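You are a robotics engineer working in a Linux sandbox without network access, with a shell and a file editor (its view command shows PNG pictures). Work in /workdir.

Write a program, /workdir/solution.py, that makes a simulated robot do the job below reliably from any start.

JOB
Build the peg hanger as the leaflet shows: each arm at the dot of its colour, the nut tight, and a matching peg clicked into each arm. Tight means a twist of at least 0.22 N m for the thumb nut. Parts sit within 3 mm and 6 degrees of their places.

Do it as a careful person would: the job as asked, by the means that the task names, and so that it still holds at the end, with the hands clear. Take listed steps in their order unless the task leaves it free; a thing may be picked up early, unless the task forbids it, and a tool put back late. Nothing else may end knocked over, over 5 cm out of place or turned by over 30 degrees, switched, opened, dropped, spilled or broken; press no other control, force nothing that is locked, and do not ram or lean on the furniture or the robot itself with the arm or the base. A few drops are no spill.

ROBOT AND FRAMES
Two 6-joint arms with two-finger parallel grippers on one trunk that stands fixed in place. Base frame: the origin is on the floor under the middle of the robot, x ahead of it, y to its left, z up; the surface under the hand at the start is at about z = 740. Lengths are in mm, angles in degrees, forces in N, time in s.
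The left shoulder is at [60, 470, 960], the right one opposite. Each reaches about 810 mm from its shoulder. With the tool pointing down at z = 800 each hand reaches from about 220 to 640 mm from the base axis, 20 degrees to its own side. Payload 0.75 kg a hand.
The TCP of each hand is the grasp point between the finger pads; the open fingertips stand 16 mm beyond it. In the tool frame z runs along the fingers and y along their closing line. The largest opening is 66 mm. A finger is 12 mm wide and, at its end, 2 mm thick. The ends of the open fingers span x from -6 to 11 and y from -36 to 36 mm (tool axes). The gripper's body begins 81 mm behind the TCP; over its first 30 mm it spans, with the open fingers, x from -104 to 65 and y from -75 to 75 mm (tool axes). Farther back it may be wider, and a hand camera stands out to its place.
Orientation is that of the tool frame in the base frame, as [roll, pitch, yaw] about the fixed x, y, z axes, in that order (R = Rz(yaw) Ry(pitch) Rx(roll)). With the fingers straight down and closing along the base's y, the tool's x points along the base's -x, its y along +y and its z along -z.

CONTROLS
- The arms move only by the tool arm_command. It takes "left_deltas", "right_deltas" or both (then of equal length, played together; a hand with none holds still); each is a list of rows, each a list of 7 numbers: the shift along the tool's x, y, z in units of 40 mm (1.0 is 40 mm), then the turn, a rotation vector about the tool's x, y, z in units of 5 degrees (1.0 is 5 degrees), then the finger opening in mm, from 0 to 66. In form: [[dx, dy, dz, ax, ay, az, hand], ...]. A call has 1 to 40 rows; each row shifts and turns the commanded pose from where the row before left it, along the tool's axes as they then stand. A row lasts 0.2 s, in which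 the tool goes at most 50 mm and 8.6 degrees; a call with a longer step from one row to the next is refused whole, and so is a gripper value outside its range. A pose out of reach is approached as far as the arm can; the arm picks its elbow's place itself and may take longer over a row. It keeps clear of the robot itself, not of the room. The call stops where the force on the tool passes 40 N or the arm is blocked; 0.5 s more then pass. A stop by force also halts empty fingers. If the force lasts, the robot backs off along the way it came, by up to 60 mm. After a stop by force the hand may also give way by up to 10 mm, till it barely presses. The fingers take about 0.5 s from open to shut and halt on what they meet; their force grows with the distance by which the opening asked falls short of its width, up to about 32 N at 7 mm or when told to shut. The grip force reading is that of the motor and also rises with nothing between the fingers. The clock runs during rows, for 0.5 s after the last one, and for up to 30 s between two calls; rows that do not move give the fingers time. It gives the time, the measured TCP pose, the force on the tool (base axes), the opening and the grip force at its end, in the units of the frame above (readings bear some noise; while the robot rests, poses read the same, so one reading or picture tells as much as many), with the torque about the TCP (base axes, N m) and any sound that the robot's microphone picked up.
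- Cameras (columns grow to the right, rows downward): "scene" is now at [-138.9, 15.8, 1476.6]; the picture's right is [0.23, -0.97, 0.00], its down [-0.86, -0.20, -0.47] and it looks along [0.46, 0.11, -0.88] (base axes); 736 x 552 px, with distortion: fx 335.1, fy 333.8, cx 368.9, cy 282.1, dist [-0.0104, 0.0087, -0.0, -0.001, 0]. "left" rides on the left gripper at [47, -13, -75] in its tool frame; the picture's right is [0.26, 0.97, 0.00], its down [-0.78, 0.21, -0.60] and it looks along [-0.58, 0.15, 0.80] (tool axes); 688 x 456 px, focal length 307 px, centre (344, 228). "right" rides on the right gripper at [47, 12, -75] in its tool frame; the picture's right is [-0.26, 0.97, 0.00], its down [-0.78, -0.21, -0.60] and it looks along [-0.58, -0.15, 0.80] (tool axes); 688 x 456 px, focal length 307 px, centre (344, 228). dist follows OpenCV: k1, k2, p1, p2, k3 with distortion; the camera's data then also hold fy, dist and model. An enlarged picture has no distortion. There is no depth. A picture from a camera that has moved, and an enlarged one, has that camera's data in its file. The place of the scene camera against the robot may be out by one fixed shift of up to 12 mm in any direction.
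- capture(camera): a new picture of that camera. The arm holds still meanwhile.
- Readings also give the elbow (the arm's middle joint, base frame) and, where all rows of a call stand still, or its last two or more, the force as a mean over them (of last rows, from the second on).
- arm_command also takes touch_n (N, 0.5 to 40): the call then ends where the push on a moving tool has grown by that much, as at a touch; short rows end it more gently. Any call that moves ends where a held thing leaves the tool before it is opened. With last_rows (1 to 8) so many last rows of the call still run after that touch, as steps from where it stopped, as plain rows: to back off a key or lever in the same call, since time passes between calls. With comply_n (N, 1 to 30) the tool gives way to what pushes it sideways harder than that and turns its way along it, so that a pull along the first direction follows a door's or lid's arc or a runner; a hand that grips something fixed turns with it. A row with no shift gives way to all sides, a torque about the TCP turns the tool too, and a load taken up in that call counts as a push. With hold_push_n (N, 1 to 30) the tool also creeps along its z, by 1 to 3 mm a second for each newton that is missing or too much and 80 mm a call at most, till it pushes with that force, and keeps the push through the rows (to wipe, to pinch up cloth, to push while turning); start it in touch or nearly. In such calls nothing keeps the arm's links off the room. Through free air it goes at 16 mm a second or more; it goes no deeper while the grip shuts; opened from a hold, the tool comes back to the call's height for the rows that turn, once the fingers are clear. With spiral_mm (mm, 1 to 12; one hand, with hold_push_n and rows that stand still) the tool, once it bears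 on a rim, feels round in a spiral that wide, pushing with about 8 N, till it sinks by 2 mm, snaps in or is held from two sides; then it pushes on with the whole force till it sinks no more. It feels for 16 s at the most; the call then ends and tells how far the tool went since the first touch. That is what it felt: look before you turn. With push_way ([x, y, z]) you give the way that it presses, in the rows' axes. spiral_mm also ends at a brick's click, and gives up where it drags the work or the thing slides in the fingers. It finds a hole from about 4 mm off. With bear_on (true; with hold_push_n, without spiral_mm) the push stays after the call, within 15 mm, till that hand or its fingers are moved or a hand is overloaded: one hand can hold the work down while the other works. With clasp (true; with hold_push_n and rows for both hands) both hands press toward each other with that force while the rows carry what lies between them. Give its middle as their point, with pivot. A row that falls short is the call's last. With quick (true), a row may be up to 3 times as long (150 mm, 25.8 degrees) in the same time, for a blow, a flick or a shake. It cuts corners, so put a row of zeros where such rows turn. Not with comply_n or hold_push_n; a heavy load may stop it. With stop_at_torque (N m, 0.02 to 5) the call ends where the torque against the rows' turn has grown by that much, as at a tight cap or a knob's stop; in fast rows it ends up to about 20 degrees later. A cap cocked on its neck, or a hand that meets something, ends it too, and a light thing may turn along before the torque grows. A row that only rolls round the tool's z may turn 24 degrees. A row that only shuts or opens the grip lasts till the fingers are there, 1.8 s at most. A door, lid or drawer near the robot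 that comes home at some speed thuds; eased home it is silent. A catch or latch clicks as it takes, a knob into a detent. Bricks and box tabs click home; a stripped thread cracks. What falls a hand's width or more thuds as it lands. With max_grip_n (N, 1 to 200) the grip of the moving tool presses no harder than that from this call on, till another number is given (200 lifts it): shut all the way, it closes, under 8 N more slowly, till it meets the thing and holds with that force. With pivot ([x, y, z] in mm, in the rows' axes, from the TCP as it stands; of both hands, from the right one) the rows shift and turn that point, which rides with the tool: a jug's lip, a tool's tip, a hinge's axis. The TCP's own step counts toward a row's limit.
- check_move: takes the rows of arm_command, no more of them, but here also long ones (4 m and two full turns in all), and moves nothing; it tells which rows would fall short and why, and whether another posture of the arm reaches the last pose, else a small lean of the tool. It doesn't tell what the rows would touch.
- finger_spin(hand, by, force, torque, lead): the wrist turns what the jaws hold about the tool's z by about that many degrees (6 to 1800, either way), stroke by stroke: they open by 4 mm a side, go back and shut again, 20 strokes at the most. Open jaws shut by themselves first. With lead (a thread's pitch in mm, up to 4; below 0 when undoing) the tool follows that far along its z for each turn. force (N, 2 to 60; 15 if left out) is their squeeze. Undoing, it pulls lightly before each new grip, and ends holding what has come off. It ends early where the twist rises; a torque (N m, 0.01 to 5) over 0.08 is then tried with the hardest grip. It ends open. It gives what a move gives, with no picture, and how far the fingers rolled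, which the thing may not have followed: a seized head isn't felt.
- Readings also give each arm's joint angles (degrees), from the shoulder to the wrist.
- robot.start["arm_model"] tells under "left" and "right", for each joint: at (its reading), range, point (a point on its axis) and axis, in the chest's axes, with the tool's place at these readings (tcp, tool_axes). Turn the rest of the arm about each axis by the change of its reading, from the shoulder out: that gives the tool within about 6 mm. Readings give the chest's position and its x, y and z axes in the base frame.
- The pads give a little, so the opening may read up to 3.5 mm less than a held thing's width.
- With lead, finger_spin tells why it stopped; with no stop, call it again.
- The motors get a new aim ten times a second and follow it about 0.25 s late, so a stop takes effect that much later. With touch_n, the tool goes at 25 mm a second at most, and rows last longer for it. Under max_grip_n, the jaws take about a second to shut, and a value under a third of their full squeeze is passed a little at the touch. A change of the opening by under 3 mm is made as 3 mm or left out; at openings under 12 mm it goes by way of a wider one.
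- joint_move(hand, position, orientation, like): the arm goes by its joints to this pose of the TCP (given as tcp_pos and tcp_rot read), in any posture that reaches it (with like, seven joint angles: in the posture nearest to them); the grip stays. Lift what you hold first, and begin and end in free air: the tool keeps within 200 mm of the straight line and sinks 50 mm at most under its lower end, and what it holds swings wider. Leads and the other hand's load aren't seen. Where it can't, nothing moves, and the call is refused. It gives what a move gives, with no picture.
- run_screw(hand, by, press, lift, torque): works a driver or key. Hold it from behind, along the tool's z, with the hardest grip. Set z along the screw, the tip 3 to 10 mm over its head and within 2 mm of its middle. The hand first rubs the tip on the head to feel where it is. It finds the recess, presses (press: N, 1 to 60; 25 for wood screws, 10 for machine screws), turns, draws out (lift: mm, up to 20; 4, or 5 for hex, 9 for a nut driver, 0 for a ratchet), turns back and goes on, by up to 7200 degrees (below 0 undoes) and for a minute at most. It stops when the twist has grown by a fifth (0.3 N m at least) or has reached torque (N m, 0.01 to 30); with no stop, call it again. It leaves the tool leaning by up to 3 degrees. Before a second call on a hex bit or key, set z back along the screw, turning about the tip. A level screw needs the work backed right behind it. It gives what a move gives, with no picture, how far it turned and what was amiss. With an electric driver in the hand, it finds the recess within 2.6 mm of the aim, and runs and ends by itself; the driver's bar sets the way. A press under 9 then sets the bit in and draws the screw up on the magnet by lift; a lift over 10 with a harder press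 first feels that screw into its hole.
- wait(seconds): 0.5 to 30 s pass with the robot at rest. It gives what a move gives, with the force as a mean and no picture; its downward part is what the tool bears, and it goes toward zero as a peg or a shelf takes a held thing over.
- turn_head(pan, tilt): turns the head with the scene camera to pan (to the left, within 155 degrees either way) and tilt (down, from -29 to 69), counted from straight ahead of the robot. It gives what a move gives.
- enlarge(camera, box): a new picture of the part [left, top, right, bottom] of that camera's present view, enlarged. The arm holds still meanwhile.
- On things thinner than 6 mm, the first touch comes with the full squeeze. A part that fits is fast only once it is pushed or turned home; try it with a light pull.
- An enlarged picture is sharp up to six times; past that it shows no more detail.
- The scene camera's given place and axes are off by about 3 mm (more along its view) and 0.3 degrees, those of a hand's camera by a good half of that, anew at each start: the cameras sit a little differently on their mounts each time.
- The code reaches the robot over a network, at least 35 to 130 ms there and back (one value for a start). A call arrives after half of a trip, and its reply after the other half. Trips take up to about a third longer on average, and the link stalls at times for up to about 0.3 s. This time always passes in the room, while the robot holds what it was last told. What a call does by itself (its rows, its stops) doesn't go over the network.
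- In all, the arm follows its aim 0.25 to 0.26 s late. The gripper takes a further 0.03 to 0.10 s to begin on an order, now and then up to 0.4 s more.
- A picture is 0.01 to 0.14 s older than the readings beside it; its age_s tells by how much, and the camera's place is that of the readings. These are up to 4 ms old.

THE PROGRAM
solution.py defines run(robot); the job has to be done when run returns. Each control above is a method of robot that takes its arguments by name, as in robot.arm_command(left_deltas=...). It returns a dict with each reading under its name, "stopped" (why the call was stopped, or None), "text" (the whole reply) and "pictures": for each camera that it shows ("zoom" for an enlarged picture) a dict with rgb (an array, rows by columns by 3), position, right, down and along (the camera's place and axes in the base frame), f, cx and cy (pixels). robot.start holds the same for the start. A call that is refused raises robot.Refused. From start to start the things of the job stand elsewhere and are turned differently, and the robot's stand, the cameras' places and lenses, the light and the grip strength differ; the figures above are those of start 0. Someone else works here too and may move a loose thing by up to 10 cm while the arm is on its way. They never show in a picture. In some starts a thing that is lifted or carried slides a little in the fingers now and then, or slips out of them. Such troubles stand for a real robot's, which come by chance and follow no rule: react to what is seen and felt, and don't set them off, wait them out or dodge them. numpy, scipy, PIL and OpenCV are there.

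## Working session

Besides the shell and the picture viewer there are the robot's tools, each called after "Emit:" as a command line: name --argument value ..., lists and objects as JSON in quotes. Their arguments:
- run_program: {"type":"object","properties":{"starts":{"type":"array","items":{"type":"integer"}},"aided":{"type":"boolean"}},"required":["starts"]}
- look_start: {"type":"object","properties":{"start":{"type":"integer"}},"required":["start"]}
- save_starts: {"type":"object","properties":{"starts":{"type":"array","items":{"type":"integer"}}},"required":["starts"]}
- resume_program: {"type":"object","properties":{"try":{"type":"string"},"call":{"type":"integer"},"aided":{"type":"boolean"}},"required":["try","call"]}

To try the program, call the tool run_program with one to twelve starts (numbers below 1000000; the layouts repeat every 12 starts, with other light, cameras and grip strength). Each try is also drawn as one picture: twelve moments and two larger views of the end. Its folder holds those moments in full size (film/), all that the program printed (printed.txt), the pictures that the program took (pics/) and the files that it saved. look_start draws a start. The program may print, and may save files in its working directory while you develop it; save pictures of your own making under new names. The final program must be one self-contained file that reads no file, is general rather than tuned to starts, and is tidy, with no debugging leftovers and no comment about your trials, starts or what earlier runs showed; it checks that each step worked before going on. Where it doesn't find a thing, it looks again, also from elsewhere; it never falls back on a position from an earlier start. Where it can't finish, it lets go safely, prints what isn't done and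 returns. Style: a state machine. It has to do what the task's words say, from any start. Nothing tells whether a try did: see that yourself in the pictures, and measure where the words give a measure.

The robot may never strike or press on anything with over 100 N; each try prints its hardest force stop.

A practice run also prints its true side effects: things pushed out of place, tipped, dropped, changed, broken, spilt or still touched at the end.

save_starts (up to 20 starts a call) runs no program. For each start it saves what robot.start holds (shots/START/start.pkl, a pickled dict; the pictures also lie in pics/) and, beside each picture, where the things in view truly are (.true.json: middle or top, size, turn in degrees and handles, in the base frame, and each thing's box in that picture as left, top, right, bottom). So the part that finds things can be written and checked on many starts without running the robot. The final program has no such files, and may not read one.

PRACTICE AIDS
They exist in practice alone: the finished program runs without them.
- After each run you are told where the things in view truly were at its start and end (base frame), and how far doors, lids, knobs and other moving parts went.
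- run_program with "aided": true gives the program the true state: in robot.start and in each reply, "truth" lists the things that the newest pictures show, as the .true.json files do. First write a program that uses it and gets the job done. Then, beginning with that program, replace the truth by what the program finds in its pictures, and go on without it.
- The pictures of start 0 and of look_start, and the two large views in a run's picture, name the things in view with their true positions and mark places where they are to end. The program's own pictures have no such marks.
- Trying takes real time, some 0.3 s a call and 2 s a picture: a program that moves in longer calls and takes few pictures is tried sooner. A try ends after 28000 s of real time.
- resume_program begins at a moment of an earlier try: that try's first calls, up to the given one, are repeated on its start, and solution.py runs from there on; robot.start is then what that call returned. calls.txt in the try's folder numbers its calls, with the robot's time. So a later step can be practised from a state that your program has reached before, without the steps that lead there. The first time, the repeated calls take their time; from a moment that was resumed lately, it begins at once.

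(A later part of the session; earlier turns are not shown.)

```bash
cd /workdir; cat src/50_planning.py src/60_world.py
```

```text
# ---------------------------------------------------------------- choosing hands and grips

class Hold:
    """A hand at a part that has some pose, with one of the part's grips, which it may come at with a `skew`."""

    def __init__(self, hand, grip, frame, cost, skew=(0, 0)):
        self.hand, self.grip, self.frame, self.cost, self.skew = hand, grip, frame, cost, skew
        self.key, self.free = (hand.side, id(grip)), None
        self.opening = min(grip.opening + 0.5 * abs(skew[0]) + 0.1 * abs(skew[1]), WIDEST)

    def tool_at(self, frame):
        return frame @ self.grip.askew(*self.skew)

    @property
    def tool(self):
        return self.tool_at(self.frame)


def strain(links, angles):
    """How badly a posture suits fine work: stretched, near a joint limit or twisted."""
    room = links.room(angles)
    stretch = np.maximum(60 + Links.STRAIGHT - angles[..., 2], 0) / 17
    cost = (stretch ** 2 + (np.maximum(28 - angles[..., 4], 0) / 12) ** 2 + (np.maximum(9 - room, 0) / 6) ** 2
            + np.abs(angles[..., 3]) / 120 + np.abs(angles[..., 5]) / 150)
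    return np.where(room > 1.5, cost, np.inf)


class Planner:
    """Finds the way of one part to a goal: in one hand, by way of the table, or from hand to hand."""

    SPOTS = [(x, y) for x in (290, 350) for y in range(-240, 241, 60)]
    MEETING = (370, 0, 960)
    SKEWS = [(yaw, roll) for yaw in (0, 14, -14, 27, -27) for roll in (0, 16, -16)][1:]

    def __init__(self, hands, room, part):
        self.hands, self.room, self.part = hands, room, part

    def holds(self, frames, costs=0.0, among=None, skew=(0, 0)):
        """The holds within reach at some poses of the part, cheapest first; `among` limits hands and grips."""
        frames, found = np.array(frames), []
        for hand in self.hands.values():
            grips = [grip for grip in self.part.grips if among is None or (hand.side, id(grip)) in among]
            if grips and len(frames):
                tools = frames[:, None] @ np.array([grip.askew(*skew) for grip in grips])
                cost = strain(hand.links, hand.links.solve(tools)) + np.reshape(costs, (-1, 1))
                found += [Hold(hand, grips[g], frames[f], cost[f, g], skew) for f, g in np.argwhere(cost < 20)]
        return sorted(found, key=lambda hold: hold.cost)

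    def free(self, hold):
        """Whether the hand fits there, open and shut, and can lift from there."""
        if hold.free is None:
            hand, tool = hold.hand, hold.tool
            hold.free = (all(self.room.hand_clearance(hand.gripper, tool, opening)[0] >= 0
                             for opening in (hold.opening, hold.grip.width))
                         and hand.links.room(hand.links.solve(raised(tool, 45))) > -2)
            if hold.free and any(hold.skew):
                cloud = apply(inverse(hold.frame) @ tool, hand.gripper.cloud(hold.opening))
                hold.free = self.part.shape.distance(cloud).min() > 2.5
        return hold.free

    def best_of_each(self, holds):
        """For each hand and grip, the cheapest hold that is free."""
        best = {}
        for hold in holds:
            if hold.key not in best and self.free(hold):
                best[hold.key] = hold
        return best

    def linked(self, frames, ends):
        """For each pose of the part, the (cost, hold there, end) that lead on to one of the ends, cheapest first."""
        links = {frame.tobytes(): [] for frame in frames}
        for hold in self.holds(frames, among=ends):
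            end = ends[hold.key]
            links[hold.frame.tobytes()].append((hold.cost + hold.grip.cost + end.cost, hold, end))
        return [sorted(links[frame.tobytes()], key=lambda link: link[0]) for frame in frames]

    def direct(self, takes, puts):
        for key in takes.keys() & puts.keys():
            yield takes[key].cost + takes[key].grip.cost + puts[key].cost, [takes[key], puts[key]]

    def table_poses(self, rests):
        part = self.part
        frames = [part.laid(rest, yaw, spot, TABLE) for rest in rests for spot in self.SPOTS for yaw in range(0, 360, 20)]
        points = apply_all(np.array(frames), part.points[::5])
        return [frame for frame, height in zip(frames, self.room.height(points, 2).max(1)) if height < TABLE + 15]

    def by_table(self, takes, puts):
        frames = self.table_poses(self.part.rests[:1])
        pairs = [(downs, ups) for downs, ups in zip(self.linked(frames, takes), self.linked(frames, puts)) if downs and ups]
        for downs, ups in sorted(pairs, key=lambda pair: pair[0][0][0] + pair[1][0][0])[:25]:
            down, up = (next((link for link in links if self.free(link[1])), None) for links in (downs, ups))
            if down and up:
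                yield down[0] + up[0] + 4, [down[2], down[1], up[1], up[2]]

    def apart(self, giver, taker):
        """Whether two hands can hold the part together, the one coming and the other leaving."""
        for back_giver, back_taker in ((0, 0), (0, 15), (0, 40), (15, 0), (40, 0)):
            cloud = apply(backed(taker.grip.frame, back_taker), taker.hand.gripper.cloud(taker.grip.opening))
            for opening in (giver.grip.width, giver.grip.opening):
                bodies = giver.hand.gripper.bodies(backed(giver.grip.frame, back_giver), opening)
                for (shape, frame), margin in zip(bodies, (7, 7, 22)):
                    if shape.distance(apply(inverse(frame), cloud)).min() < margin:
                        return False
        return True

    def by_hand(self, takes, puts):
        frames = [pose(rot_z(yaw) @ rest, self.MEETING) for yaw in range(0, 360, 15) for rest in self.part.airs]
        pairs = {}
        for gives, gets in zip(self.linked(frames, takes), self.linked(frames, puts)):
            for give, get in itertools.product(gives, gets):
                key, cost = (give[1].key, get[1].key), give[0] + get[0] + 5
                if give[1].hand is not get[1].hand and cost < pairs.get(key, (np.inf,))[0]:
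                    pairs[key] = cost, [give[2], give[1], get[1], get[2]]
        for cost, holds in sorted(pairs.values(), key=lambda pair: pair[0]):
            give, get = holds[1:3]
            facing = (give.tool[1, 2] - get.tool[1, 2]) * give.hand.links.sign > 0.6
            if facing and norm(give.grip.point - get.grip.point) > 15 and self.apart(give, get):
                yield cost, holds

    def by_relay(self, takes, puts):
        """Ways from one hand to the other and back."""
        relays = [Hold(hand, grip, None, 0) for hand in self.hands.values() for grip in self.part.grips]
        for cost, holds in itertools.islice(self.by_hand({hold.key: hold for hold in relays}, puts), 12):
            for first_cost, first in itertools.islice(self.by_hand(takes, {holds[1].key: holds[0]}), 1):
                yield first_cost + cost, first[:3] + holds[1:]

    def plan(self, goals, costs):
        """The cheapest (cost, holds): one to take and one to put, and two more between them for each change of grip."""
        takes = self.best_of_each(self.holds([self.part.frame]))
        puts = self.best_of_each(self.holds(goals, costs))
        puts = {key: hold for key, hold in puts.items() if hold.grip.precise}
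        best = (np.inf, None)

        def better(plans):
            return min([best, *plans], key=lambda plan: plan[0])

        best = better(self.direct(takes, puts))
        if isinstance(self.part, Peg):
            if best[0] > 6:
                best = better(itertools.islice(self.by_hand(takes, puts), 1))
            if best[0] > 22:
                best = better(itertools.islice(self.by_relay(takes, puts), 2))
        elif best[0] > 6:
            best = better(self.by_table(takes, puts))
            if best[0] > 14 and isinstance(self.part, Arm):
                askew = [hold for skew in self.SKEWS
                         for hold in self.holds([self.part.frame], 1 + abs(skew[0]) / 14 + abs(skew[1]) / 8, skew=skew)]
                best = better(self.by_table(self.best_of_each(sorted(askew, key=lambda hold: hold.cost)), puts))
        return best


# ---------------------------------------------------------------- the places that the leaflet gives the parts

class Seat:
    """A place for one part on the hub or on a seated arm, filled in a step of the leaflet.

    `entry` is how far above its place the part starts to go in; `bite` further down it is surely in.
    """

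    def __init__(self, step, kind, colour, base, local, entry, bite):
        self.step, self.kind, self.colour, self.name = step, kind, colour, kind(colour).name
        self.base, self.local, self.entry, self.bite = base, local, entry, bite
        self.part, self.done = None, False

    @property
    def host(self):
        return self.base.part if isinstance(self.base, Seat) else self.base

    @property
    def frame(self):
        frame = (self.host or self.base).frame @ self.local
        return upright(heading(frame), frame[:3, 3])

    def takes(self, part):
        return isinstance(part, self.kind) and part.colour == self.colour

    def gap(self, part):
        """How far the part's tip is above its place."""
        return apply(part.frame, part.tip)[2] - apply(self.frame, part.tip)[2]

    def offset(self, part):
        """How far the part's tip is beside its place."""
        return norm((apply(part.frame, part.tip) - apply(self.frame, part.tip))[:2])

    def holds(self, part):
        return abs(self.gap(part)) < 1.6 and self.offset(part) < 2.5 and lean_of(part.frame) < 5

    def goals(self):
        """The poses in which the part may be let go, and what each costs."""
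        if self.kind is Arm:
            return [self.frame, raised(self.frame, 7.8), raised(self.frame, 7.8) @ pose(rot_y(-4))], [0, 1, 2]
        yaws = np.arange(0, {Peg: 360, Nut: 45, Disc: 15}[self.kind], 7.5)
        frames = [self.frame @ upright(yaw, (0, 0, self.entry - 2 if self.kind is Nut else 0)) for yaw in yaws]
        return frames, [2.5 * (self.kind is Peg and yaw % 180 > 0) for yaw in yaws]


def seats_on(hub, colours):
    arms = [Seat(2 if colour in COLOURS[:2] else 3, Arm, colour, hub, upright(45 * k, rot_z(45 * k) @ SLOT), -SLOT[2], 3)
            for k, colour in enumerate(colours)]
    pegs = [Seat(arm.step + 4, Peg, arm.colour, arm, pose(None, Arm.SOCKET), Peg.PIN, 2) for arm in arms]
    disc = Seat(4, Disc, "dark", hub, np.eye(4), STUD_TOP, 3)
    nut = Seat(5, Nut, "teal", disc, pose(None, Disc.HEIGHT * UP), STUD_TOP - Disc.HEIGHT, 1.5)
    return sorted(arms + [disc, nut] + pegs, key=lambda seat: (seat.step, -seat.frame[0, 3]))


# ---------------------------------------------------------------- what is where

class World:
    """The fixtures, the seats and the loose parts, as the cameras last showed them."""

    SLIPS = [pose(rot_y(pivot), (x, 0, z)) for pivot in (0, 6, -6, 12, -12, 20, -20, 30, -30, 42, -42)
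             for x in (0, 4, -4, 9, -9) for z in (0, 4, -4, 9, -9)]

    def __init__(self, eyes, hands, hub, colours, leaflet):
        self.eyes, self.hands = eyes, hands
        self.hub, self.stand = Thing(hub_shape(colours), hub), Thing(stand_shape(), hub)
        self.leaflet, self.rack = leaflet and Thing(*leaflet), None
        self.seats, self.loose = seats_on(self.hub, colours), []

    @property
    def parts(self):
        return self.loose + [seat.part for seat in self.seats if seat.part]

    def items(self, *without):
        things = [self.hub, self.stand, self.leaflet, self.rack] + self.parts
        return [thing.item for thing in things if thing and thing not in without]

    def room(self, *without):
        return Room(self.items(*without, *(hand.load for hand in self.hands.values())))

    def hand_bodies(self, view):
        return [item for side, hand in self.hands.items() for item in hand.bodies[:2 if side == view.camera else None]]

    def blockers(self, view, *without):
        """Everything that may hide a part from a camera."""
        return self.items(self.leaflet, *without) + self.hand_bodies(view)

    def ground(self, point):
        return HUB_TOP + STAND_FLOOR if norm((point - self.stand.frame[:3, 3])[:2]) < STAND_RADIUS else TABLE

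    def refit(self, view, thing, sigmas, start=None, reaches=(3.0, 1.5, 0.8, 0.5)):
        """Fit a thing near a pose that is off by about these sigmas."""
        start = thing.frame if start is None else start
        return fit_shape([(view, self.blockers(view, thing))], thing.shape, start, thing.loosely(start, sigmas), reaches)

    def survey(self, sign):
        """Look over the left (1) or right (-1) half of the table for loose parts."""
        corners = [(x, sign * y, TABLE) for x, far in ((230, 540), (840, 580)) for y in (-50, far)]
        view = self.eyes.zoom("scene", np.array(corners), 0)
        for part in list(self.loose):
            if view.inside(view.pixels(part.corners)).all():
                start = part.frame
                fit = self.refit(view, part, (4, 4, 4, 0.5, 0.5, 2), reaches=(4.0, 2.0))
                if not fit.good(0.4, 15) or norm(level_with(view, part, fit.frame, start)[:3, 3] - start[:3, 3]) > 7:
                    self.loose.remove(part)
        self.discover(view)

    def discover(self, view):
        """Add the parts that a picture shows and that are not yet known."""
        known = [(Shape([lathe([(46, STAND_FLOOR), (46, 0)])]), self.hub.frame)] + self.items(self.stand, self.rack)
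        found = find_parts(view, self.ground, self.blockers(view), known)
        self.loose += found
        self.line_up([part for part in found if isinstance(part, Peg) and lean_of(part.frame) < 10])

    def line_up(self, pegs):
        """Pegs stand with their jaws along the rack, whose place and direction follow from theirs."""
        if self.rack is None and len(pegs) > 4:
            places = np.array([peg.frame[:3, 3] for peg in pegs])
            yaw = min(range(180), key=lambda yaw: np.ptp(places @ rot_z(yaw)[:, 1]))
            local = places @ rot_z(yaw)
            (left, near, _), (right, far, _) = local.min(0) - 25, local.max(0) + 25
            self.rack = Thing(Shape([box((left, right), (near, far), (TABLE, RACK_TOP - 2))]), upright(yaw, (0, 0, 0)))
        for peg in pegs:
            peg.frame = upright(heading((self.rack or peg).frame), [*peg.frame[:2, 3], RACK_TOP])

    def look_closely(self, hand, part):
        """Measure a part that a hand is about to take with that hand's camera."""
        view = self.eyes.zoom(hand.side, part.corners, 14)
        start = slide_search(view, part.shape, part.frame, 14, self.blockers(view, part))[0]
        slack = 0.7 if part.corners_low(part.frame) < TABLE + 6 else 3
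        fit = self.refit(view, part, (6, 6, 2.5, slack, slack, 6), level_with(view, part, start, part.frame))
        if not fit.good(0.55):
            raise Setback(f"the {part.name} is not where it was")
        part.frame = fit.frame

    def watch(self, seat, part, cameras):
        """Pictures of a part at its seat, with the seat's host measured anew and each camera lined up on it."""
        host, sights = seat.host, []
        for camera in cameras:
            view = self.eyes.zoom(camera, np.vstack([part.corners, host.corners]), 10)
            if camera == "scene":
                fit = self.refit(view, host, (1.5, 1.5, 0.05, 0.1, 0.1, 2))
                host.frame = fit.frame if fit.good(0.55) else host.frame
            else:
                start = slide_search(view, host.shape, host.frame, 6, self.blockers(view, host))[0]
                fit = self.refit(view, host, (2, 2, 2, 0.2, 0.2, 0.3), start)
                if not fit.good(0.5):
                    continue
                anchor = apply(inverse(host.frame), seat.frame[:3, 3])
                view.frame = shifted(view.frame, seat.frame[:3, 3] - apply(fit.frame, anchor))
            sights.append((view, self.blockers(view, part)))
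        return sights

    def locate(self, hand, seat):
        """Measure a load over its seat from the head and from the other hand; it may have slid or swung in the grip."""
        part, pinch = hand.load, hand.frame @ pose(None, PINCH)
        sights = self.watch(seat, part, [camera for camera in ("scene", *self.hands) if camera != hand.side])

        def refine(start):
            return fit_shape(sights, part.shape, start, about(inverse(start) @ pinch, (2, 1, 2, 1.2, 4, 1.2)))

        fit = refine(part.frame)
        if not fit.good(0.62):
            evidence = Evidence([view for view, _ in sights], part.shape, self.hand_bodies)
            starts = sorted((pinch @ slip @ inverse(pinch) @ part.frame for slip in self.SLIPS), key=evidence)
            fit = max([fit, *map(refine, starts[-3:])], key=lambda fit: fit.share * evidence(fit.frame))
        if not fit.good(0.4):
            raise Setback(f"the {part.name} has slipped in the {hand.side} hand")
        hand.hold, part.frame = inverse(hand.frame) @ fit.frame, fit.frame

    def inspect(self, seat):
        """Measure the part in a seat with all cameras. Returns whether it is there at all."""
        part, fits = seat.part, []
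        sights = self.watch(seat, part, ("scene", *self.hands))
        home = seat.frame if seat.kind is Arm else upright(heading(part.frame), seat.frame[:3, 3])
        for start in (home, part.frame, raised(home, 5), raised(home, seat.entry)):
            fits.append(fit_shape(sights, part.shape, start, part.loosely(start, (1.5, 1.5, 4, 3, 3, 4))))
            if fits[-1].good(0.65):
                break
        fit = max(fits, key=lambda fit: fit.share)
        part.frame = fit.frame
        return fit.good(0.45)
```

```bash
cd /workdir; cat src/10_vision.py src/35_finding.py
```

```text
# ---------------------------------------------------------------- pictures

def ramp(value, low, high):
    return np.clip((value - low) / (high - low), 0, 1)


def colour_map(rgb, colour):
    """How surely each pixel has the named colour, from 0 to 1."""
    hsv = cv2.cvtColor(rgb, cv2.COLOR_RGB2HSV)
    hue, saturation, value = hsv[..., 0], hsv[..., 1], hsv[..., 2]
    if colour == "dark":
        return ramp(value / np.percentile(value[::4, ::4], 65), 0.7, 0.56) * ramp(saturation, 0.4, 0.3)
    low, high, least = HUES[colour]
    off_centre = np.abs(wrap(hue - (low + high) / 2)) - (high - low) / 2
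    if colour == "yellow":
        saturation = saturation * np.minimum(hue, 60) / 60
    return ramp(off_centre, 3, -3) * ramp(saturation, least - 0.05, least + 0.05) * ramp(saturation * value, 10, 18)


HUES = {"red": (-18, 15, 0.33), "yellow": (39, 72, 0.345), "green": (82, 162, 0.26),
        "teal": (166, 198, 0.33), "blue": (202, 242, 0.32)}


class View:
    """A picture with its pinhole camera; `frame` is the camera's pose in the base frame."""

    def __init__(self, picture):
        self.rgb = cv2.GaussianBlur(picture["rgb"].astype(np.float32), (0, 0), 0.7)
        self.height, self.width = self.rgb.shape[:2]
        self.focal = np.array([picture["f"], picture.get("fy", picture["f"])], float)
        self.centre = np.array([picture["cx"], picture["cy"]], float) - 0.5
        axes = np.column_stack([picture["right"], picture["down"], picture["along"]])
        self.frame = pose(Rotation.from_matrix(axes).as_matrix(), picture["position"])
        self.maps = {}

    def map(self, colour):
        if colour not in self.maps:
            self.maps[colour] = colour_map(self.rgb, colour).astype(np.float32)
        return self.maps[colour]

    def pixels(self, points):
        local = apply(inverse(self.frame), points)
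        return self.centre + self.focal * local[..., :2] / np.maximum(local[..., 2:], 1)

    def rays(self, pixels):
        flat = (np.asarray(pixels, float) - self.centre) / self.focal
        return np.concatenate([flat, np.ones_like(flat[..., :1])], -1) @ self.frame[:3, :3].T

    def on_plane(self, pixels, height):
        rays = self.rays(pixels)
        return self.eye + rays * (height - self.eye[2]) / np.minimum(rays[..., 2:], -1e-3)

    def inside(self, pixels, border=3):
        return np.all((pixels > border) & (pixels < np.array([self.width, self.height]) - 1 - border), -1)

    def scale(self, point):
        """Pixels per millimetre at a point."""
        return self.focal[0] / max((point - self.eye) @ self.frame[:3, 2], 20)

    @property
    def eye(self):
        return self.frame[:3, 3]


def sample(image, pixels):
    pixels = pixels.astype(np.float32)
    return cv2.remap(image, pixels[..., 0], pixels[..., 1], cv2.INTER_LINEAR, borderMode=cv2.BORDER_REPLICATE)


# ---------------------------------------------------------------- shapes

class Solid:
    """A convex body, with points along its edges."""

    def __init__(self, corners, spacing=1.5):
        self.corners = np.asarray(corners, float)
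        hull = ConvexHull(self.corners)
        self.planes = np.unique(hull.equations.round(5), axis=0)
        self.triangles = self.corners[hull.simplices]
        rows = []
        for face, (triangle, others) in enumerate(zip(hull.simplices, hull.neighbors)):
            for skipped, other in enumerate(others):
                first, second = hull.equations[face, :3], hull.equations[other, :3]
                if other > face and first @ second < 0.9999:
                    a, b = self.corners[np.delete(triangle, skipped)]
                    count = max(1, round(norm(b - a) / spacing))
                    rows += [[a + (b - a) * (i + 0.5) / count, unit(b - a), first, second] for i in range(count)]
        self.edges = np.array(rows)

    def entry(self, eye, points):
        """Where each ray from the eye through a point enters the body (1 = at the point, inf = never)."""
        slopes = (points - eye) @ self.planes[:, :3].T
        slopes = np.where(np.abs(slopes) < 1e-9, 1e-9, slopes)
        crossings = -(self.planes[:, :3] @ eye + self.planes[:, 3]) / slopes
        enter = np.where(slopes < 0, crossings, -np.inf).max(1)
        leave = np.where(slopes > 0, crossings, np.inf).min(1)
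        return np.where((enter < leave) & (leave > 0), enter, np.inf)

    def distance(self, points):
        """A lower bound of each point's distance from the body; negative inside."""
        return (points @ self.planes[:, :3].T + self.planes[:, 3]).max(-1)


def circle(radius, height, centre=(0, 0), count=24):
    angles = np.arange(count) * 360 / count
    return np.column_stack([centre[0] + radius * cos(angles), centre[1] + radius * sin(angles), np.full(count, height)])


def lathe(profile, centre=(0, 0), count=24):
    """A round body through the given (radius, height) pairs."""
    return Solid(np.vstack([circle(radius, height, centre, count) for radius, height in profile]))


def box(xs, ys, zs, bevel=0.0):
    """A box whose top and bottom edges are bevelled."""
    corners = np.array(list(itertools.product(xs, ys, zs)), float)
    inward = np.sign(corners.mean(0) - corners) * bevel
    return Solid(np.vstack([corners + inward * keep for keep in ([0, 0, 1], [1, 1, 0])]))


def skin(solids, spacing):
    """Points spread over the surface of some bodies."""
    points = []
    for triangle in np.vstack([solid.triangles for solid in solids]):
        count = int(np.linalg.norm(triangle - np.roll(triangle, 1, 0), axis=1).max() / spacing) + 1
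        first, second = np.triu_indices(count + 1)
        points.append(np.column_stack([first, second - first, count - second]) @ triangle / count)
    points = np.vstack([solid.corners for solid in solids] + points)
    return points[np.unique(np.round(points / spacing), axis=0, return_index=True)[1]]


class Mark:
    """A closed level outline on a shape: a patch of a colour, or (colour None) any step in brightness."""

    def __init__(self, points, colour):
        self.points, self.colour = points, colour
        self.tangents = unit(np.roll(points, -1, 0) - np.roll(points, 1, 0))
        self.outward = np.cross(self.tangents, UP)


class Shape:
    """Convex bodies of one colour (None: their outline is not looked for) and the marks on them."""

    def __init__(self, solids, colour=None, marks=()):
        self.solids, self.colour, self.marks = solids, colour, list(marks)
        self.corners = np.vstack([solid.corners for solid in solids])
        self.middle = (self.corners.min(0) + self.corners.max(0)) / 2
        self.radius = np.linalg.norm(self.corners - self.middle, axis=1).max()

    def hides(self, eye, points, depth=1.0):
        hidden = np.zeros(len(points), bool)
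        near = np.linalg.norm(np.cross(unit(points - eye), self.middle - eye), axis=1) < self.radius
        if near.any():
            hidden[near] = np.any([solid.entry(eye, points[near]) < depth for solid in self.solids], 0)
        return hidden

    def distance(self, points):
        return np.min([solid.distance(points) for solid in self.solids], 0)

    def outlines(self, eye):
        """The visible outlines, each as points, tangents, outward directions and the colour inside."""
        found = []
        if self.colour:
            edges = np.vstack([solid.edges for solid in self.solids])
            sight = edges[:, 0] - eye
            edges = edges[(edges[:, 2] * sight).sum(1) * (edges[:, 3] * sight).sum(1) < 0]
            outward = unit(np.cross(edges[:, 1], edges[:, 0] - eye))
            outward *= np.sign((outward * (edges[:, 2] + edges[:, 3])).sum(1))[:, None]
            free = ~(self.hides(eye, edges[:, 0] + 0.15 * outward, 1e9) | self.hides(eye, edges[:, 0] + 0.7 * outward, 1e9))
            found.append((edges[free, 0], edges[free, 1], outward[free], self.colour))
        for mark in self.marks:
            if eye[2] > mark.points[0, 2]:
                free = ~self.hides(eye, mark.points + 0.4 * mark.outward + 0.15 * UP)
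                found.append((mark.points[free], mark.tangents[free], mark.outward[free], mark.colour))
        return found


def covered(view, points, blockers, depth=1.0):
    """Which base-frame points lie behind (with a large depth: or in front of) one of the (shape, pose) pairs."""
    hidden = np.zeros(len(points), bool)
    for shape, frame in blockers:
        into = inverse(frame)
        hidden |= shape.hides(apply(into, view.eye), apply(into, points), depth)
    return hidden


# ---------------------------------------------------------------- fitting a shape to a picture

def find_edges(view, pixels, normals, colour, reach):
    """Search along each normal for the edge; returns its offset in pixels and whether there was one."""
    half = 4
    steps = np.arange(-reach - half, reach + half + 1)
    track = pixels[:, None] + normals[:, None] * steps[None, :, None]
    rgb = sample(view.rgb, track)
    middle = np.arange(half, len(steps) - half)
    if colour in HUES:
        value = sample(view.map(colour), track)
        strength = sum(value[:, middle - k] - value[:, middle + k] for k in (1, 2, 3)) / 3
    else:
        grey = np.log(rgb.sum(-1) + 40)
        brighter = sum(grey[:, middle + k] - grey[:, middle - k] for k in (1, 2))
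        strength = np.minimum(1.8 * brighter if colour == "dark" else 2.5 * np.abs(brighter), 1.5)
    best = np.argmax(strength * (1 - 0.4 * np.abs(steps[middle]) / reach), 1)
    rows = np.arange(len(pixels))
    found = strength[rows, best] > (0.55 if colour else 0.3)
    at = middle[best]
    for _ in range(2):
        window = rgb[rows[:, None], at[:, None] + np.arange(-3, 4)]
        contrast = window[:, 0] - window[:, -1]
        share = ((window - window[:, -1:]) * contrast[:, None]).sum(-1) / np.maximum((contrast ** 2).sum(-1), 1)[:, None]
        offset = steps[at] - 3.5 + np.clip(share, -0.2, 1.2).sum(1)
        at = np.clip(np.round(offset - steps[0]).astype(int), 3, len(steps) - 4)
    return offset, found & view.inside(pixels + normals * offset[:, None])


def visible_outlines(view, shape, frame, blockers):
    """The outlines that the picture should show: points, their pixels, pixel normals and lengths, and the colour."""
    for points, tangents, outward, colour in shape.outlines(apply(inverse(frame), view.eye)):
        placed = apply(frame, points)
        pixels = view.pixels(placed)
        keep = view.inside(pixels, 5) & ((placed - view.eye) @ view.frame[:3, 2] > 10)
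        alike = [item for item in blockers if colour and item[0].colour == colour]
        keep &= ~covered(view, placed, blockers) & ~covered(view, apply(frame, points + 1.5 * outward), alike, 1e9)
        if keep.any():
            points, pixels = points[keep], pixels[keep]
            along = view.pixels(apply(frame, points + 0.1 * tangents[keep])) - pixels
            normals = unit(np.column_stack([along[:, 1], -along[:, 0]]))
            outer = view.pixels(apply(frame, points + 0.1 * outward[keep])) - pixels
            normals *= np.sign((normals * outer).sum(1))[:, None]
            yield points, pixels, normals, np.linalg.norm(along, axis=1), colour


class Matches:
    """The points of a shape's outlines for which a picture shows an edge within `reach` millimetres."""

    def __init__(self, view, blockers, shape, frame, reach):
        self.view, self.scale = view, view.scale(apply(frame, shape.middle))
        self.noise, self.reach = 0.35 + 0.05 * self.scale, int(np.clip(reach * self.scale, 3, 45))
        rows, self.expected = [np.zeros((0, 8))], 0.0
        for points, pixels, normals, lengths, colour in visible_outlines(view, shape, frame, blockers):
            offsets, found = find_edges(view, pixels, normals, colour, self.reach)
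            rows.append(np.column_stack([points, pixels + normals * offsets[:, None], normals, lengths / self.scale])[found])
            self.expected += lengths.sum() / self.scale
        self.points, self.targets, self.normals, lengths = np.split(np.vstack(rows), [3, 5, 7], axis=1)
        self.lengths = lengths[:, 0]

    def misses(self, frame):
        return ((self.view.pixels(apply(frame, self.points)) - self.targets) * self.normals).sum(1)

    def equations(self, frame, narrowing):
        """The normal equations for a step of the pose; far edges count less as `narrowing` goes from 0 to 1."""
        miss, width = self.misses(frame), max(self.reach / 2 / 4 ** narrowing, self.noise)
        slopes = np.column_stack([(self.misses(frame @ untwist(step)) - miss) * 100 for step in np.eye(6) * 0.01])
        independent = min(len(miss), 30) * self.lengths / self.lengths.sum()
        weights = independent / self.noise ** 2 / (1 + (miss / (1.5 * width)) ** 2) ** 2
        return slopes.T @ (slopes * weights[:, None]), slopes.T @ (weights * miss)

    def agreeing(self, frame):
        return self.lengths[np.abs(self.misses(frame)) < 2 * self.noise + 0.1 * self.scale]


class Fit:
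    """A fitted pose, its covariance, and how much of the expected outline agrees with it."""

    def __init__(self, frame, covariance, agreeing=(), expected=0.0):
        self.frame, self.covariance, self.agreeing, self.expected = frame, covariance, agreeing, expected
        self.share, self.count = np.sum(agreeing) / max(expected, 1e-6), len(agreeing)

    def good(self, share=0.6, count=25):
        return self.share >= share and self.count >= count


def fit_shape(sights, shape, start, spread, reaches=(3.0, 1.5, 0.8, 0.5)):
    """Refine a pose until the shape's outlines lie on the edges in some (view, blockers) pairs.

    `spread` is the uncertainty of the starting pose, as six sigmas or a covariance in the shape's axes;
    `reaches` are the search distances of the rounds in millimetres.
    """
    spread = np.asarray(spread, float)
    stiffness = np.linalg.inv(spread) if spread.ndim == 2 else np.diag(spread ** -2.0)
    frame = start
    for reach in reaches:
        matches = [Matches(view, blockers, shape, frame, reach) for view, blockers in sights]
        useful = [match for match in matches if len(match.points) >= 8]
        expected = sum(match.expected for match in matches)
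        if not useful:
            return Fit(start, np.linalg.inv(stiffness), (), expected)
        for narrowing in np.linspace(0, 1, 5):
            squares, pulls = zip(*(match.equations(frame, narrowing) for match in useful))
            information = sum(squares) + stiffness
            frame = frame @ untwist(-np.linalg.solve(information, sum(pulls) + stiffness @ twist(inverse(start) @ frame)))
    return Fit(frame, np.linalg.inv(information), np.concatenate([match.agreeing(frame) for match in useful]), expected)


def paint(view, items, corner=(0, 0), size=None, zoom=1.0, colour=None):
    """A mask of the (shape, pose) pairs in a window of the picture; with a colour, of their marks of that colour."""
    mask = np.zeros((view.height, view.width) if size is None else (size[1], size[0]), np.float32)
    for shape, frame in items:
        patches = [mark.points for mark in shape.marks if mark.colour == colour] if colour else []
        for points in patches or [solid.corners for solid in shape.solids]:
            points = apply(frame, points)
            if ((points - view.eye) @ view.frame[:3, 2]).max() > 3:
                pixels = np.clip((view.pixels(points) - corner) * zoom, -3e4, 3e4)
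                cv2.fillConvexPoly(mask, cv2.convexHull((pixels * 16).round().astype(np.int32)), 1, shift=4)
    return mask


class Evidence:
    """How much of a shape's silhouette has its colour in some pictures, leaving out what the hands cover."""

    def __init__(self, views, shape, hands):
        self.shape, self.layers = shape, []
        for view in views:
            size = (view.width // 4, view.height // 4)
            layer = cv2.resize(view.map(shape.colour) - 0.4, size, interpolation=cv2.INTER_AREA)
            self.layers.append((view, size, layer * (1 - paint(view, hands(view), size=size, zoom=0.25))))

    def __call__(self, frame):
        return sum((paint(view, [(self.shape, frame)], size=size, zoom=0.25) * layer).sum()
                   for view, size, layer in self.layers)


def slide_search(view, shape, frame, reach, blockers=()):
    """Slide a shape across the picture by up to `reach` millimetres to where its colours are; gives pose and score."""
    middle = apply(frame, shape.middle)
    scale = view.scale(middle)
    zoom = min(1.0, 1.6 / scale)
    pixels = np.clip(view.pixels(apply(frame, shape.corners)), -100, np.array([view.width, view.height]) + 100)
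    radius = int(reach * scale * zoom) + 1
    corner, size = pixels.min(0) - 4 / zoom, (np.ptp(pixels, axis=0) * zoom).astype(int) + 9
    wide_corner, wide_size = corner - radius / zoom, size + 2 * radius
    warp = np.column_stack([np.eye(2) * zoom, -wide_corner * zoom])
    seen = 1 - paint(view, blockers, wide_corner, wide_size, zoom)
    score, area = 0, 1.0
    for colour in [shape.colour] if shape.colour else {mark.colour for mark in shape.marks}:
        mask = paint(view, [(shape, frame)], corner, size, zoom, colour)
        evidence = cv2.warpAffine(view.map(colour) - 0.35, warp, tuple(wide_size.tolist())) * seen
        score = score + cv2.matchTemplate(evidence, 1.5 * mask - 0.5 * cv2.dilate(mask, np.ones((7, 7))), cv2.TM_CCORR)
        area += mask.sum()
    steps = np.arange(-radius, radius + 1)
    _, best, _, place = cv2.minMaxLoc(score / area - 0.03 * (steps[:, None] ** 2 + steps ** 2) / radius ** 2)
    ray = view.rays(view.pixels(middle) + (np.array(place) - radius) / zoom)
    return shifted(frame, view.eye + unit(ray) * norm(middle - view.eye) - middle), best


# ---------------------------------------------------------------- finding things in the scene camera's pictures

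def plan_view(view, height, xs, ys, step):
    """The picture as seen from straight above at some height, and the point of each of its cells."""
    x, y = np.meshgrid(np.arange(*xs, step), np.arange(*ys, step), indexing="ij")
    points = np.stack([x, y, np.full_like(x, height)], -1)
    return cv2.cvtColor(sample(view.rgb, view.pixels(points)), cv2.COLOR_RGB2HSV), points


def find_stand(view):
    """The middle of the wooden ring that holds the hub."""
    hsv, points = plan_view(view, HUB_TOP + STAND_RIM, (200, 900), (-500, 500), 4.0)
    wood = (np.abs(hsv[..., 0] - 36) < 18) & (hsv[..., 1] > 0.22)
    radius = np.hypot(*np.mgrid[-38:39, -38:39]) * 4
    pattern = 1.0 * (np.abs(radius - 91) < 31) - (np.abs(radius - 142) < 8) - 2 * (radius < 38)
    score = cv2.filter2D(wood.astype(np.float32), -1, pattern)
    return points[np.unravel_index(score.argmax(), score.shape)]


def find_hub(view):
    """The hub's pose from its ring of dots, and the colour of each slot; None if the dots do not show."""
    colours, dots = [], []
    for colour in COLOURS:
        _, _, stats, centres = cv2.connectedComponentsWithStats((view.map(colour) > 0.5).astype(np.uint8))
        for stat, dot in zip(stats[1:], view.on_plane(centres[1:], HUB_TOP)):
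            if 35 < stat[cv2.CC_STAT_AREA] / view.scale(dot) ** 2 / -unit(dot - view.eye)[2] < 100:
                colours.append(colour)
                dots.append(dot)
    if len(dots) < 6:
        return None

    def gaps(frame):
        return np.linalg.norm(apply(frame, circle(DOT_CIRCLE, 0, count=8))[:, None] - dots, axis=2)

    frames = [upright((bearing(a - b) + 22.5) % 45 - 22.5, (a + b) / 2) for a, b in itertools.combinations(dots, 2)]
    frame = min(frames, key=lambda frame: np.minimum(gaps(frame).min(1), 4).sum())
    seen = [colours[row.argmin()] if row.min() < 4 else None for row in gaps(frame)]
    seen = [colour or seen[k - 4] for k, colour in enumerate(seen)]
    return (frame, seen) if all(seen.count(colour) == 2 for colour in COLOURS) else None


def find_leaflet(view, hub, blockers):
    """The leaflet as a wall that leans back from the near edge of the bright sheet behind the stand."""
    hsv, points = plan_view(view, TABLE, (hub[0, 3] + 60, hub[0, 3] + 400), (-520, 520), 4.0)
    hidden = covered(view, points.reshape(-1, 3), blockers).reshape(points.shape[:2])
    sheet = (hsv[..., 2] > 1.2 * np.percentile(hsv[..., 2], 35)) & (hsv[..., 1] < 0.2) & ~hidden
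    sheet = cv2.morphologyEx(sheet.astype(np.uint8), cv2.MORPH_OPEN, np.ones((2, 4))) > 0
    columns = np.flatnonzero(sheet.any(0))
    if len(columns) < 20:
        return None
    edge = points[sheet[:, columns].argmax(0), columns]

    def foot_at(yaw):
        depths = edge @ rot_z(yaw)[:, 0]
        depth = np.percentile(depths, 8)
        return (np.abs(depths - depth) < 4).sum(), yaw, depth

    _, yaw, depth = max(map(foot_at, range(-30, 31)))
    across = np.percentile(edge @ rot_z(yaw)[:, 1], [1, 99])
    steps = [box((18 * k, 220), across, (0, 40 * k + 40)) for k in range(8)]
    return Shape(steps), upright(yaw, rot_z(yaw) @ (depth - 3, 0, TABLE))


def blobs(view, colour, known):
    """The pixels of each patch of a colour that lies outside a mask of known things, nearest first."""
    mask = ((view.map(colour) > 0.5) & (known == 0)).astype(np.uint8)
    mask = cv2.morphologyEx(mask, cv2.MORPH_OPEN, np.ones((2, 2)))
    count, labels, stats, centres = cv2.connectedComponentsWithStats(cv2.dilate(mask, np.ones((7, 5))))
    for label in range(1, count):
        if stats[label, cv2.CC_STAT_AREA] > 60:
            pixels = np.argwhere((labels == label) & (mask > 0))[:, ::-1].astype(float)
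            if 110 < len(pixels) / view.scale(view.on_plane(centres[label], TABLE)) ** 2 < 5000:
                yield pixels


def guesses(view, part, pixels, ground):
    """The poses in which a part could make a patch, the usual ones first."""
    floor = ground(view.on_plane(pixels.mean(0), HUB_TOP + STAND_FLOOR))
    spots = view.on_plane(pixels, floor + 8)
    middle = spots.mean(0)
    yaw = bearing(np.linalg.svd(spots[:, :2] - middle[:2], full_matrices=False)[2][0])
    if isinstance(part, Peg):
        yield [raised(upright(turn, view.on_plane(pixels.mean(0), RACK_TOP + 30)), -30) for turn in (0, 90)]
        yield [part.laid(rest, yaw + turn, middle, floor) for rest in part.rests[1:] for turn in (0, 180)]
    elif isinstance(part, Arm):
        for rests in (part.rests[:1], part.rests[1:]):
            yield [part.laid(rest, yaw + turn, middle, floor) for rest in rests for turn in (0, 180)]
    else:
        yield [part.laid(part.rests[0], turn, middle, floor) for turn in (0, 15, 30)[:3 if isinstance(part, Nut) else 1]]


def level_with(view, part, frame, like):
    """The part moved along the line of sight to the height that it has in another pose."""
    middle = apply(frame, part.shape.middle)
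    return shifted(frame, view.on_plane(view.pixels(middle), apply(like, part.shape.middle)[2]) - middle)


def explain(view, candidates, pixels, ground, blockers):
    """The one of the candidate parts that makes a patch, with its pose set, or None."""
    best, best_score = None, 0.5
    rounds = [guesses(view, part, pixels, ground) for part in candidates]
    for frames in itertools.zip_longest(*rounds, fillvalue=[]):
        for part, guess in [(part, guess) for part, some in zip(candidates, frames) for guess in some]:
            start = level_with(view, part, slide_search(view, part.shape, guess, 28, blockers)[0], guess)
            slack = 0.3 if part.corners_low(guess) < RACK_TOP else 4
            fit = fit_shape([(view, blockers)], part.shape, start, part.loosely(start, (9, 9, 5, slack, slack, 12)),
                            (4, 2, 1.5))
            mask = cv2.dilate(paint(view, [(part.shape, fit.frame)]), np.ones((3, 3)))
            score = fit.share * sample(mask, pixels[None]).mean() * min(1, fit.count / 30)
            if score > best_score:
                best, best_score = type(part)(part.colour, level_with(view, part, fit.frame, guess)), score
        best_score += 0.15 * (best is not None)
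        if best_score > 0.9:
            break
    return best


def find_parts(view, ground, blockers, known):
    """The parts in a picture that are not among the known ones."""
    mask = cv2.dilate(paint(view, known), np.ones((5, 5)))
    patches = [(colour, pixels) for colour in COLOURS + ("teal", "dark") for pixels in blobs(view, colour, mask)]
    found = []
    for colour, pixels in sorted(patches, key=lambda patch: -patch[1][:, 1].max()):
        spot = view.on_plane(pixels.mean(0), TABLE)
        if 200 < spot[0] < 920 and abs(spot[1]) < 640 and view.inside(pixels).all():
            kinds = {"teal": [Nut], "dark": [Disc]}.get(colour, [Arm, Peg])
            part = explain(view, [kind(colour) for kind in kinds], pixels, ground, blockers + [p.item for p in found])
            found += [part] if part else []
    return found
```

```bash
cd /workdir; cat dev/mk.sh dev/trace.py dev/t2.py dev/mkres.py dev/rec.py dev/x2.py dev/ed.py; ls dev runs
```

```text
#!/bin/sh
# usage: mk.sh [extra files in dev/]  -> development solution.py with the recorder
cd /workdir; (cat src/[0-9]*.py; for f in "$@"; do cat dev/$f; done; cat dev/rec.py) > solution.py; python3 -m py_compile solution.py

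# ---- development tracing and snapshots
import io as _io, base64 as _b64, zlib as _zlib, pickle as _pickle, os as _os
VERBOSE = 1
def _wrap(cls, name, after):
    old = getattr(cls, name)
    def new(self, *a, **k):
        before = self.angles.copy() if cls is Hand else None
        out = old(self, *a, **k); after(self, out, before, *a, **k); return out
    new.__name__ = name; setattr(cls, name, new)
def _nudged(H, out, before, goal, point, touching=False):
    if VERBOSE: note('   nudge' + '!' * touching, -H.miss(goal, point), 'dq', H.angles - before, 'way', H.way.round().astype(int), 'bias', H.bias, 'Fz', H.force[2])
_wrap(Hand, 'nudge', _nudged)
_wrap(Hand, 'follow', lambda H, out, b, path, rest=0: VERBOSE and note('   follow', len(path), -H.miss(H.links.forward(path[-1]), PINCH), 'bias', H.bias))
_wrap(Hand, 'exert', lambda H, out, b, q, point, force, torque=0, rows=2: note('   exert', force, torque, out, H.miss(H.links.forward(q), point) * -1, 'dq', H.angles - q, H.force, H.moment, H.reply.get('sound') or '', *[l for l in H.reply['text'].split('\n') if 'sound' in l or 'click' in l or 'reach' in l]))
_wrap(Hand, 'set_fingers', lambda H, out, b, opening, **k: note('   fingers', opening, H.width, H.miss(H.links.forward(b), PINCH) * -1))
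_fit_shape = fit_shape
def fit_shape(sights, shape, start, spread, reaches=(3.0, 1.5, 0.8, 0.5)):
    f = _fit_shape(sights, shape, start, spread, reaches)
    if len(reaches) > 3:
        note('   fit', '+'.join(v.camera[0] for v, _ in sights), shape.colour or 'hub', len(shape.corners), f.share, f.count, twist(inverse(start) @ f.frame), *(['sd', np.sqrt(np.diag(f.covariance))] if f.count and VERBOSE > 1 else []))
        for v, bl in sights:
            pts = [px for _, px, *_r in visible_outlines(v, shape, f.frame, bl)]
            LOG.append(dict(kind='fit', call=v.call, at=len(REC.calls) - 1, cam=v.frame, colour=shape.colour, n=len(shape.corners), prior=start, frame=f.frame, share=f.share, pixels=np.vstack(pts + [np.zeros((0, 2))]).astype(np.float32)))
    return f
_view = Eyes.view
def _viewed(self, camera, picture):
    v = _view(self, camera, picture); v.call = len(REC.calls) - 1; return v
Eyes.view = _viewed
def _located(W, out, b, hand, seat):
    F = inverse(seat.frame) @ hand.load.frame
    note('   located tip', apply(F, hand.load.tip) - hand.load.tip, 'turn', unrot(F[:3, :3]))
_wrap(World, 'locate', _located)
_wrap(World, 'inspect', lambda W, out, b, seat: note('   inspected', out, seat.name, 'gap', seat.gap(seat.part), 'off', seat.offset(seat.part), 'turn', unrot((inverse(seat.frame) @ seat.part.frame)[:3, :3])))
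def _desc(h):
    T = h.tool; q = h.hand.links.solve(T)
    return '%s(%d,%d az%d t%d%s b%d)' % (h.hand.side[0].upper(), h.grip.point[0], h.grip.point[2], bearing(T[:3, 2]), angle_between(T[:3, 2], -UP), '^' if T[2, 0] > 0.01 else '', q[2] - 11.2)
_KINDS = (Arm, Peg, Disc, Nut)
class _P(_pickle.Pickler):
    def persistent_id(s, o):
        if o is REC: return ('robot',)
        if isinstance(o, type) and globals().get(o.__name__) is o and o.__module__ == __name__: return ('cls', o.__name__)
        if isinstance(o, Gripper): return ('gripper', 'right' if o.palm.solids[0].corners[:, 1].mean() > 0 else 'left')
        if isinstance(o, Grip):
            for k in _KINDS:
                for i, g in enumerate(k.grips):
                    if g is o: return ('grip', k.__name__, i)
        if isinstance(o, Shape):
            for (k, c), sh in Part.shapes.items():
                if sh is o: return ('shape', k.__name__, c)
        if isinstance(o, np.ndarray) and o.size > 100000: return ('none',)
class _U(_pickle.Unpickler):
    def persistent_load(s, p):
        g = globals()
        if p[0] == 'robot': return REC
        if p[0] == 'cls': return g[p[1]]
        if p[0] == 'gripper': return Gripper(p[1])
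        if p[0] == 'grip': return g[p[1]].grips[p[2]]
        if p[0] == 'shape': return g[p[1]](p[2]).shape
def snapshot(job):
    b = _io.BytesIO(); _P(b).dump(job); return _zlib.compress(b.getvalue())
def restore(data):
    return _U(_io.BytesIO(_zlib.decompress(data))).load()
STOP = lambda job, name: False
def _state(name):
    old = getattr(Job, name)
    def new(self):
        if type(REC).__name__ == 'Recorder':
            LOG.append(dict(kind='state', name=name, call=len(REC.calls) - 1, data=snapshot(self)))
        note('==', name, *([self.part.name, round(heading(self.seat.frame))] + [_desc(h) for h in self.holds] if name == 'take' else []))
        if STOP(self, name): return None
        return old(self)
    new.__name__ = name; setattr(Job, name, new)
for _n in 'calibrate survey choose take set_down hand_over insert lower click screw let_go check recover tighten search review finish'.split():
    if hasattr(Job, _n): _state(_n)

def STOP(job, name):
    if name == 'choose' and job.world.hub.frame[1, 3] < -20:
        for s in job.world.seats:
            if s.kind is Nut: s.done = True
# usage: mkres.py RUN CALL [state override] [extra dev files...] -> solution.py that resumes from the snapshot at that call
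import sys,glob,pickle,base64,subprocess
run,call=sys.argv[1],int(sys.argv[2]); state=sys.argv[3] if len(sys.argv)>3 else '-'
d=glob.glob('/workdir/runs/'+run+'*')[0]
L=[l for l in pickle.load(open(d+'/log.pkl','rb')) if l['kind']=='state' and l['call']==call]
l=([x for x in L if x['name']==state] or L)[0]
open('/workdir/dev/_res.py','w').write('''
def run(robot):
    job = restore(_b64.b64decode(%r))
    for h in job.hands.values(): h.read(robot.start)
    globals().get('PATCH', lambda job: 0)(job)
    job.run(getattr(job, %r))
''' % (base64.b64encode(l['data']).decode(), l['name'] if state=='-' else state))
subprocess.run(['/workdir/dev/mk.sh','trace.py',*sys.argv[4:],'_res.py'])
print(d.split('/')[-1],call,l['name'])

# ---- development recorder
import pickle as _pickle, time as _time
np.set_printoptions(precision=2, suppress=True, linewidth=200)
LOG = []
class Recorder:
    def __init__(s, robot):
        s.r = robot; s.Refused = robot.Refused; s.start = robot.start; s.calls = [('start', {}, s.pack(robot.start))]; s.t = 0
    def pack(s, rep):
        rep = dict(rep)
        if rep.get('pictures'):
            rep['pictures'] = {k: dict(p, rgb=cv2.imencode('.png', np.ascontiguousarray(p['rgb']))[1]) for k, p in rep['pictures'].items()}
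        return rep
    def __getattr__(s, name):
        def call(**kw):
            try: rep = getattr(s.r, name)(**kw)
            except s.r.Refused as e:
                s.calls.append((name, kw, 'REFUSED ' + str(e))); raise
            s.calls.append((name, kw, s.pack(rep))); s.t = rep.get('time_s', s.t)
            return rep
        return call
def note(*a):
    print('[%d %.0fs]' % (len(REC.calls) - 1, REC.t), *[x.round(2) if isinstance(x, np.ndarray) else round(float(x), 2) if isinstance(x, (float, np.floating)) else x for x in a])
_run = run
def run(robot):
    global REC
    if type(robot).__name__ in ('Replay', 'Fake'):
        REC = robot
        return _run(robot)
    REC = Recorder(robot); t0 = _time.time()
    try: _run(REC)
    finally:
        _pickle.dump(REC.calls, open('calls.pkl', 'wb')); _pickle.dump(LOG, open('log.pkl', 'wb'))
        print('real time', round(_time.time() - t0))

def exp(self):
    global VERBOSE
    hold, seat, part = self.holds[1], self.seat, self.part
    hand, goal = hold.hand, inverse(seat.frame) @ hold.frame
    goal[2, 3] = seat.entry
    self.carry(hand, raised(seat.frame @ goal, 16))
    self.world.locate(hand, seat)
    mouth = lambda h: raised(seat.frame @ goal, h) @ inverse(hand.hold)
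    hand.follow(hand.line(hand.frame, mouth(9), 6))
    def peek():
        keep = hand.hold; F = inverse(seat.frame) @ part.frame
        note('   KIN tip', apply(F, part.tip) - part.tip, unrot(F[:3, :3]))
        self.world.locate(hand, seat); hand.hold = keep; part.frame = hand.frame @ keep
    for h in (7, 5.5, 4, 3, 2, 1, 0, -1, -2, -3.5):
        hand.nudge(mouth(h), hand.tip, touching=h < 2.5); peek()
    q = hand.solve(mouth(-1))
    for f in (2, 4, 6):
        hand.exert(q, hand.tip, f); peek()
Job.exp = exp
def sub(f,a,b):
    f='/workdir/src/'+f if '/' not in f else f
    s=open(f).read(); assert s.count(a)==1,(f,s.count(a),a); open(f,'w').write(s.replace(a,b))
dev:
_res.py
a1.py
a2.py
a3.py
a4.py
ba0.py
base0.py
cal_arm.py
cal_arm2.py
cal_arm3.py
cal_hub.py
cal_hub2.py
cal_peg.py
col0.py
common.py
crop.py
e1.py
e2.py
e3.py
e4.py
e5.py
e6.py
e7.py
ed.py
fr0.py
fr1.py
fr2.py
fr3.py
fr4.py
fr5.py
fr6.py
g1.py
kin1.py
kin1b.py
kin2.py
kin3.py
kin4.py
mk.sh
mkres.py
mont.py
rec.py
replay.py
show.py
sx0.pkl
t1.py
t2.py
trace.py
v12.py
v13.py
v14.py
v15.py
v16.py
v17.py
v18.py
v19.py
v20.py
v21.py
v22.py
x0.py
x1.py
x2.py

runs:
002_start0
003_start0
004_start0
005_start0
006_start0
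006_start3
006_start9
007_start0
007_start9
008_start0
009_start0
010_start12
010_start13
010_start14
010_start15
010_start16
010_start17
010_start18
010_start19
010_start20
010_start21
010_start22
010_start23
011_start0
012_start0
012_start3
013_start0
014_start0
014_start3
015_start0
015_start3
016_start3
```

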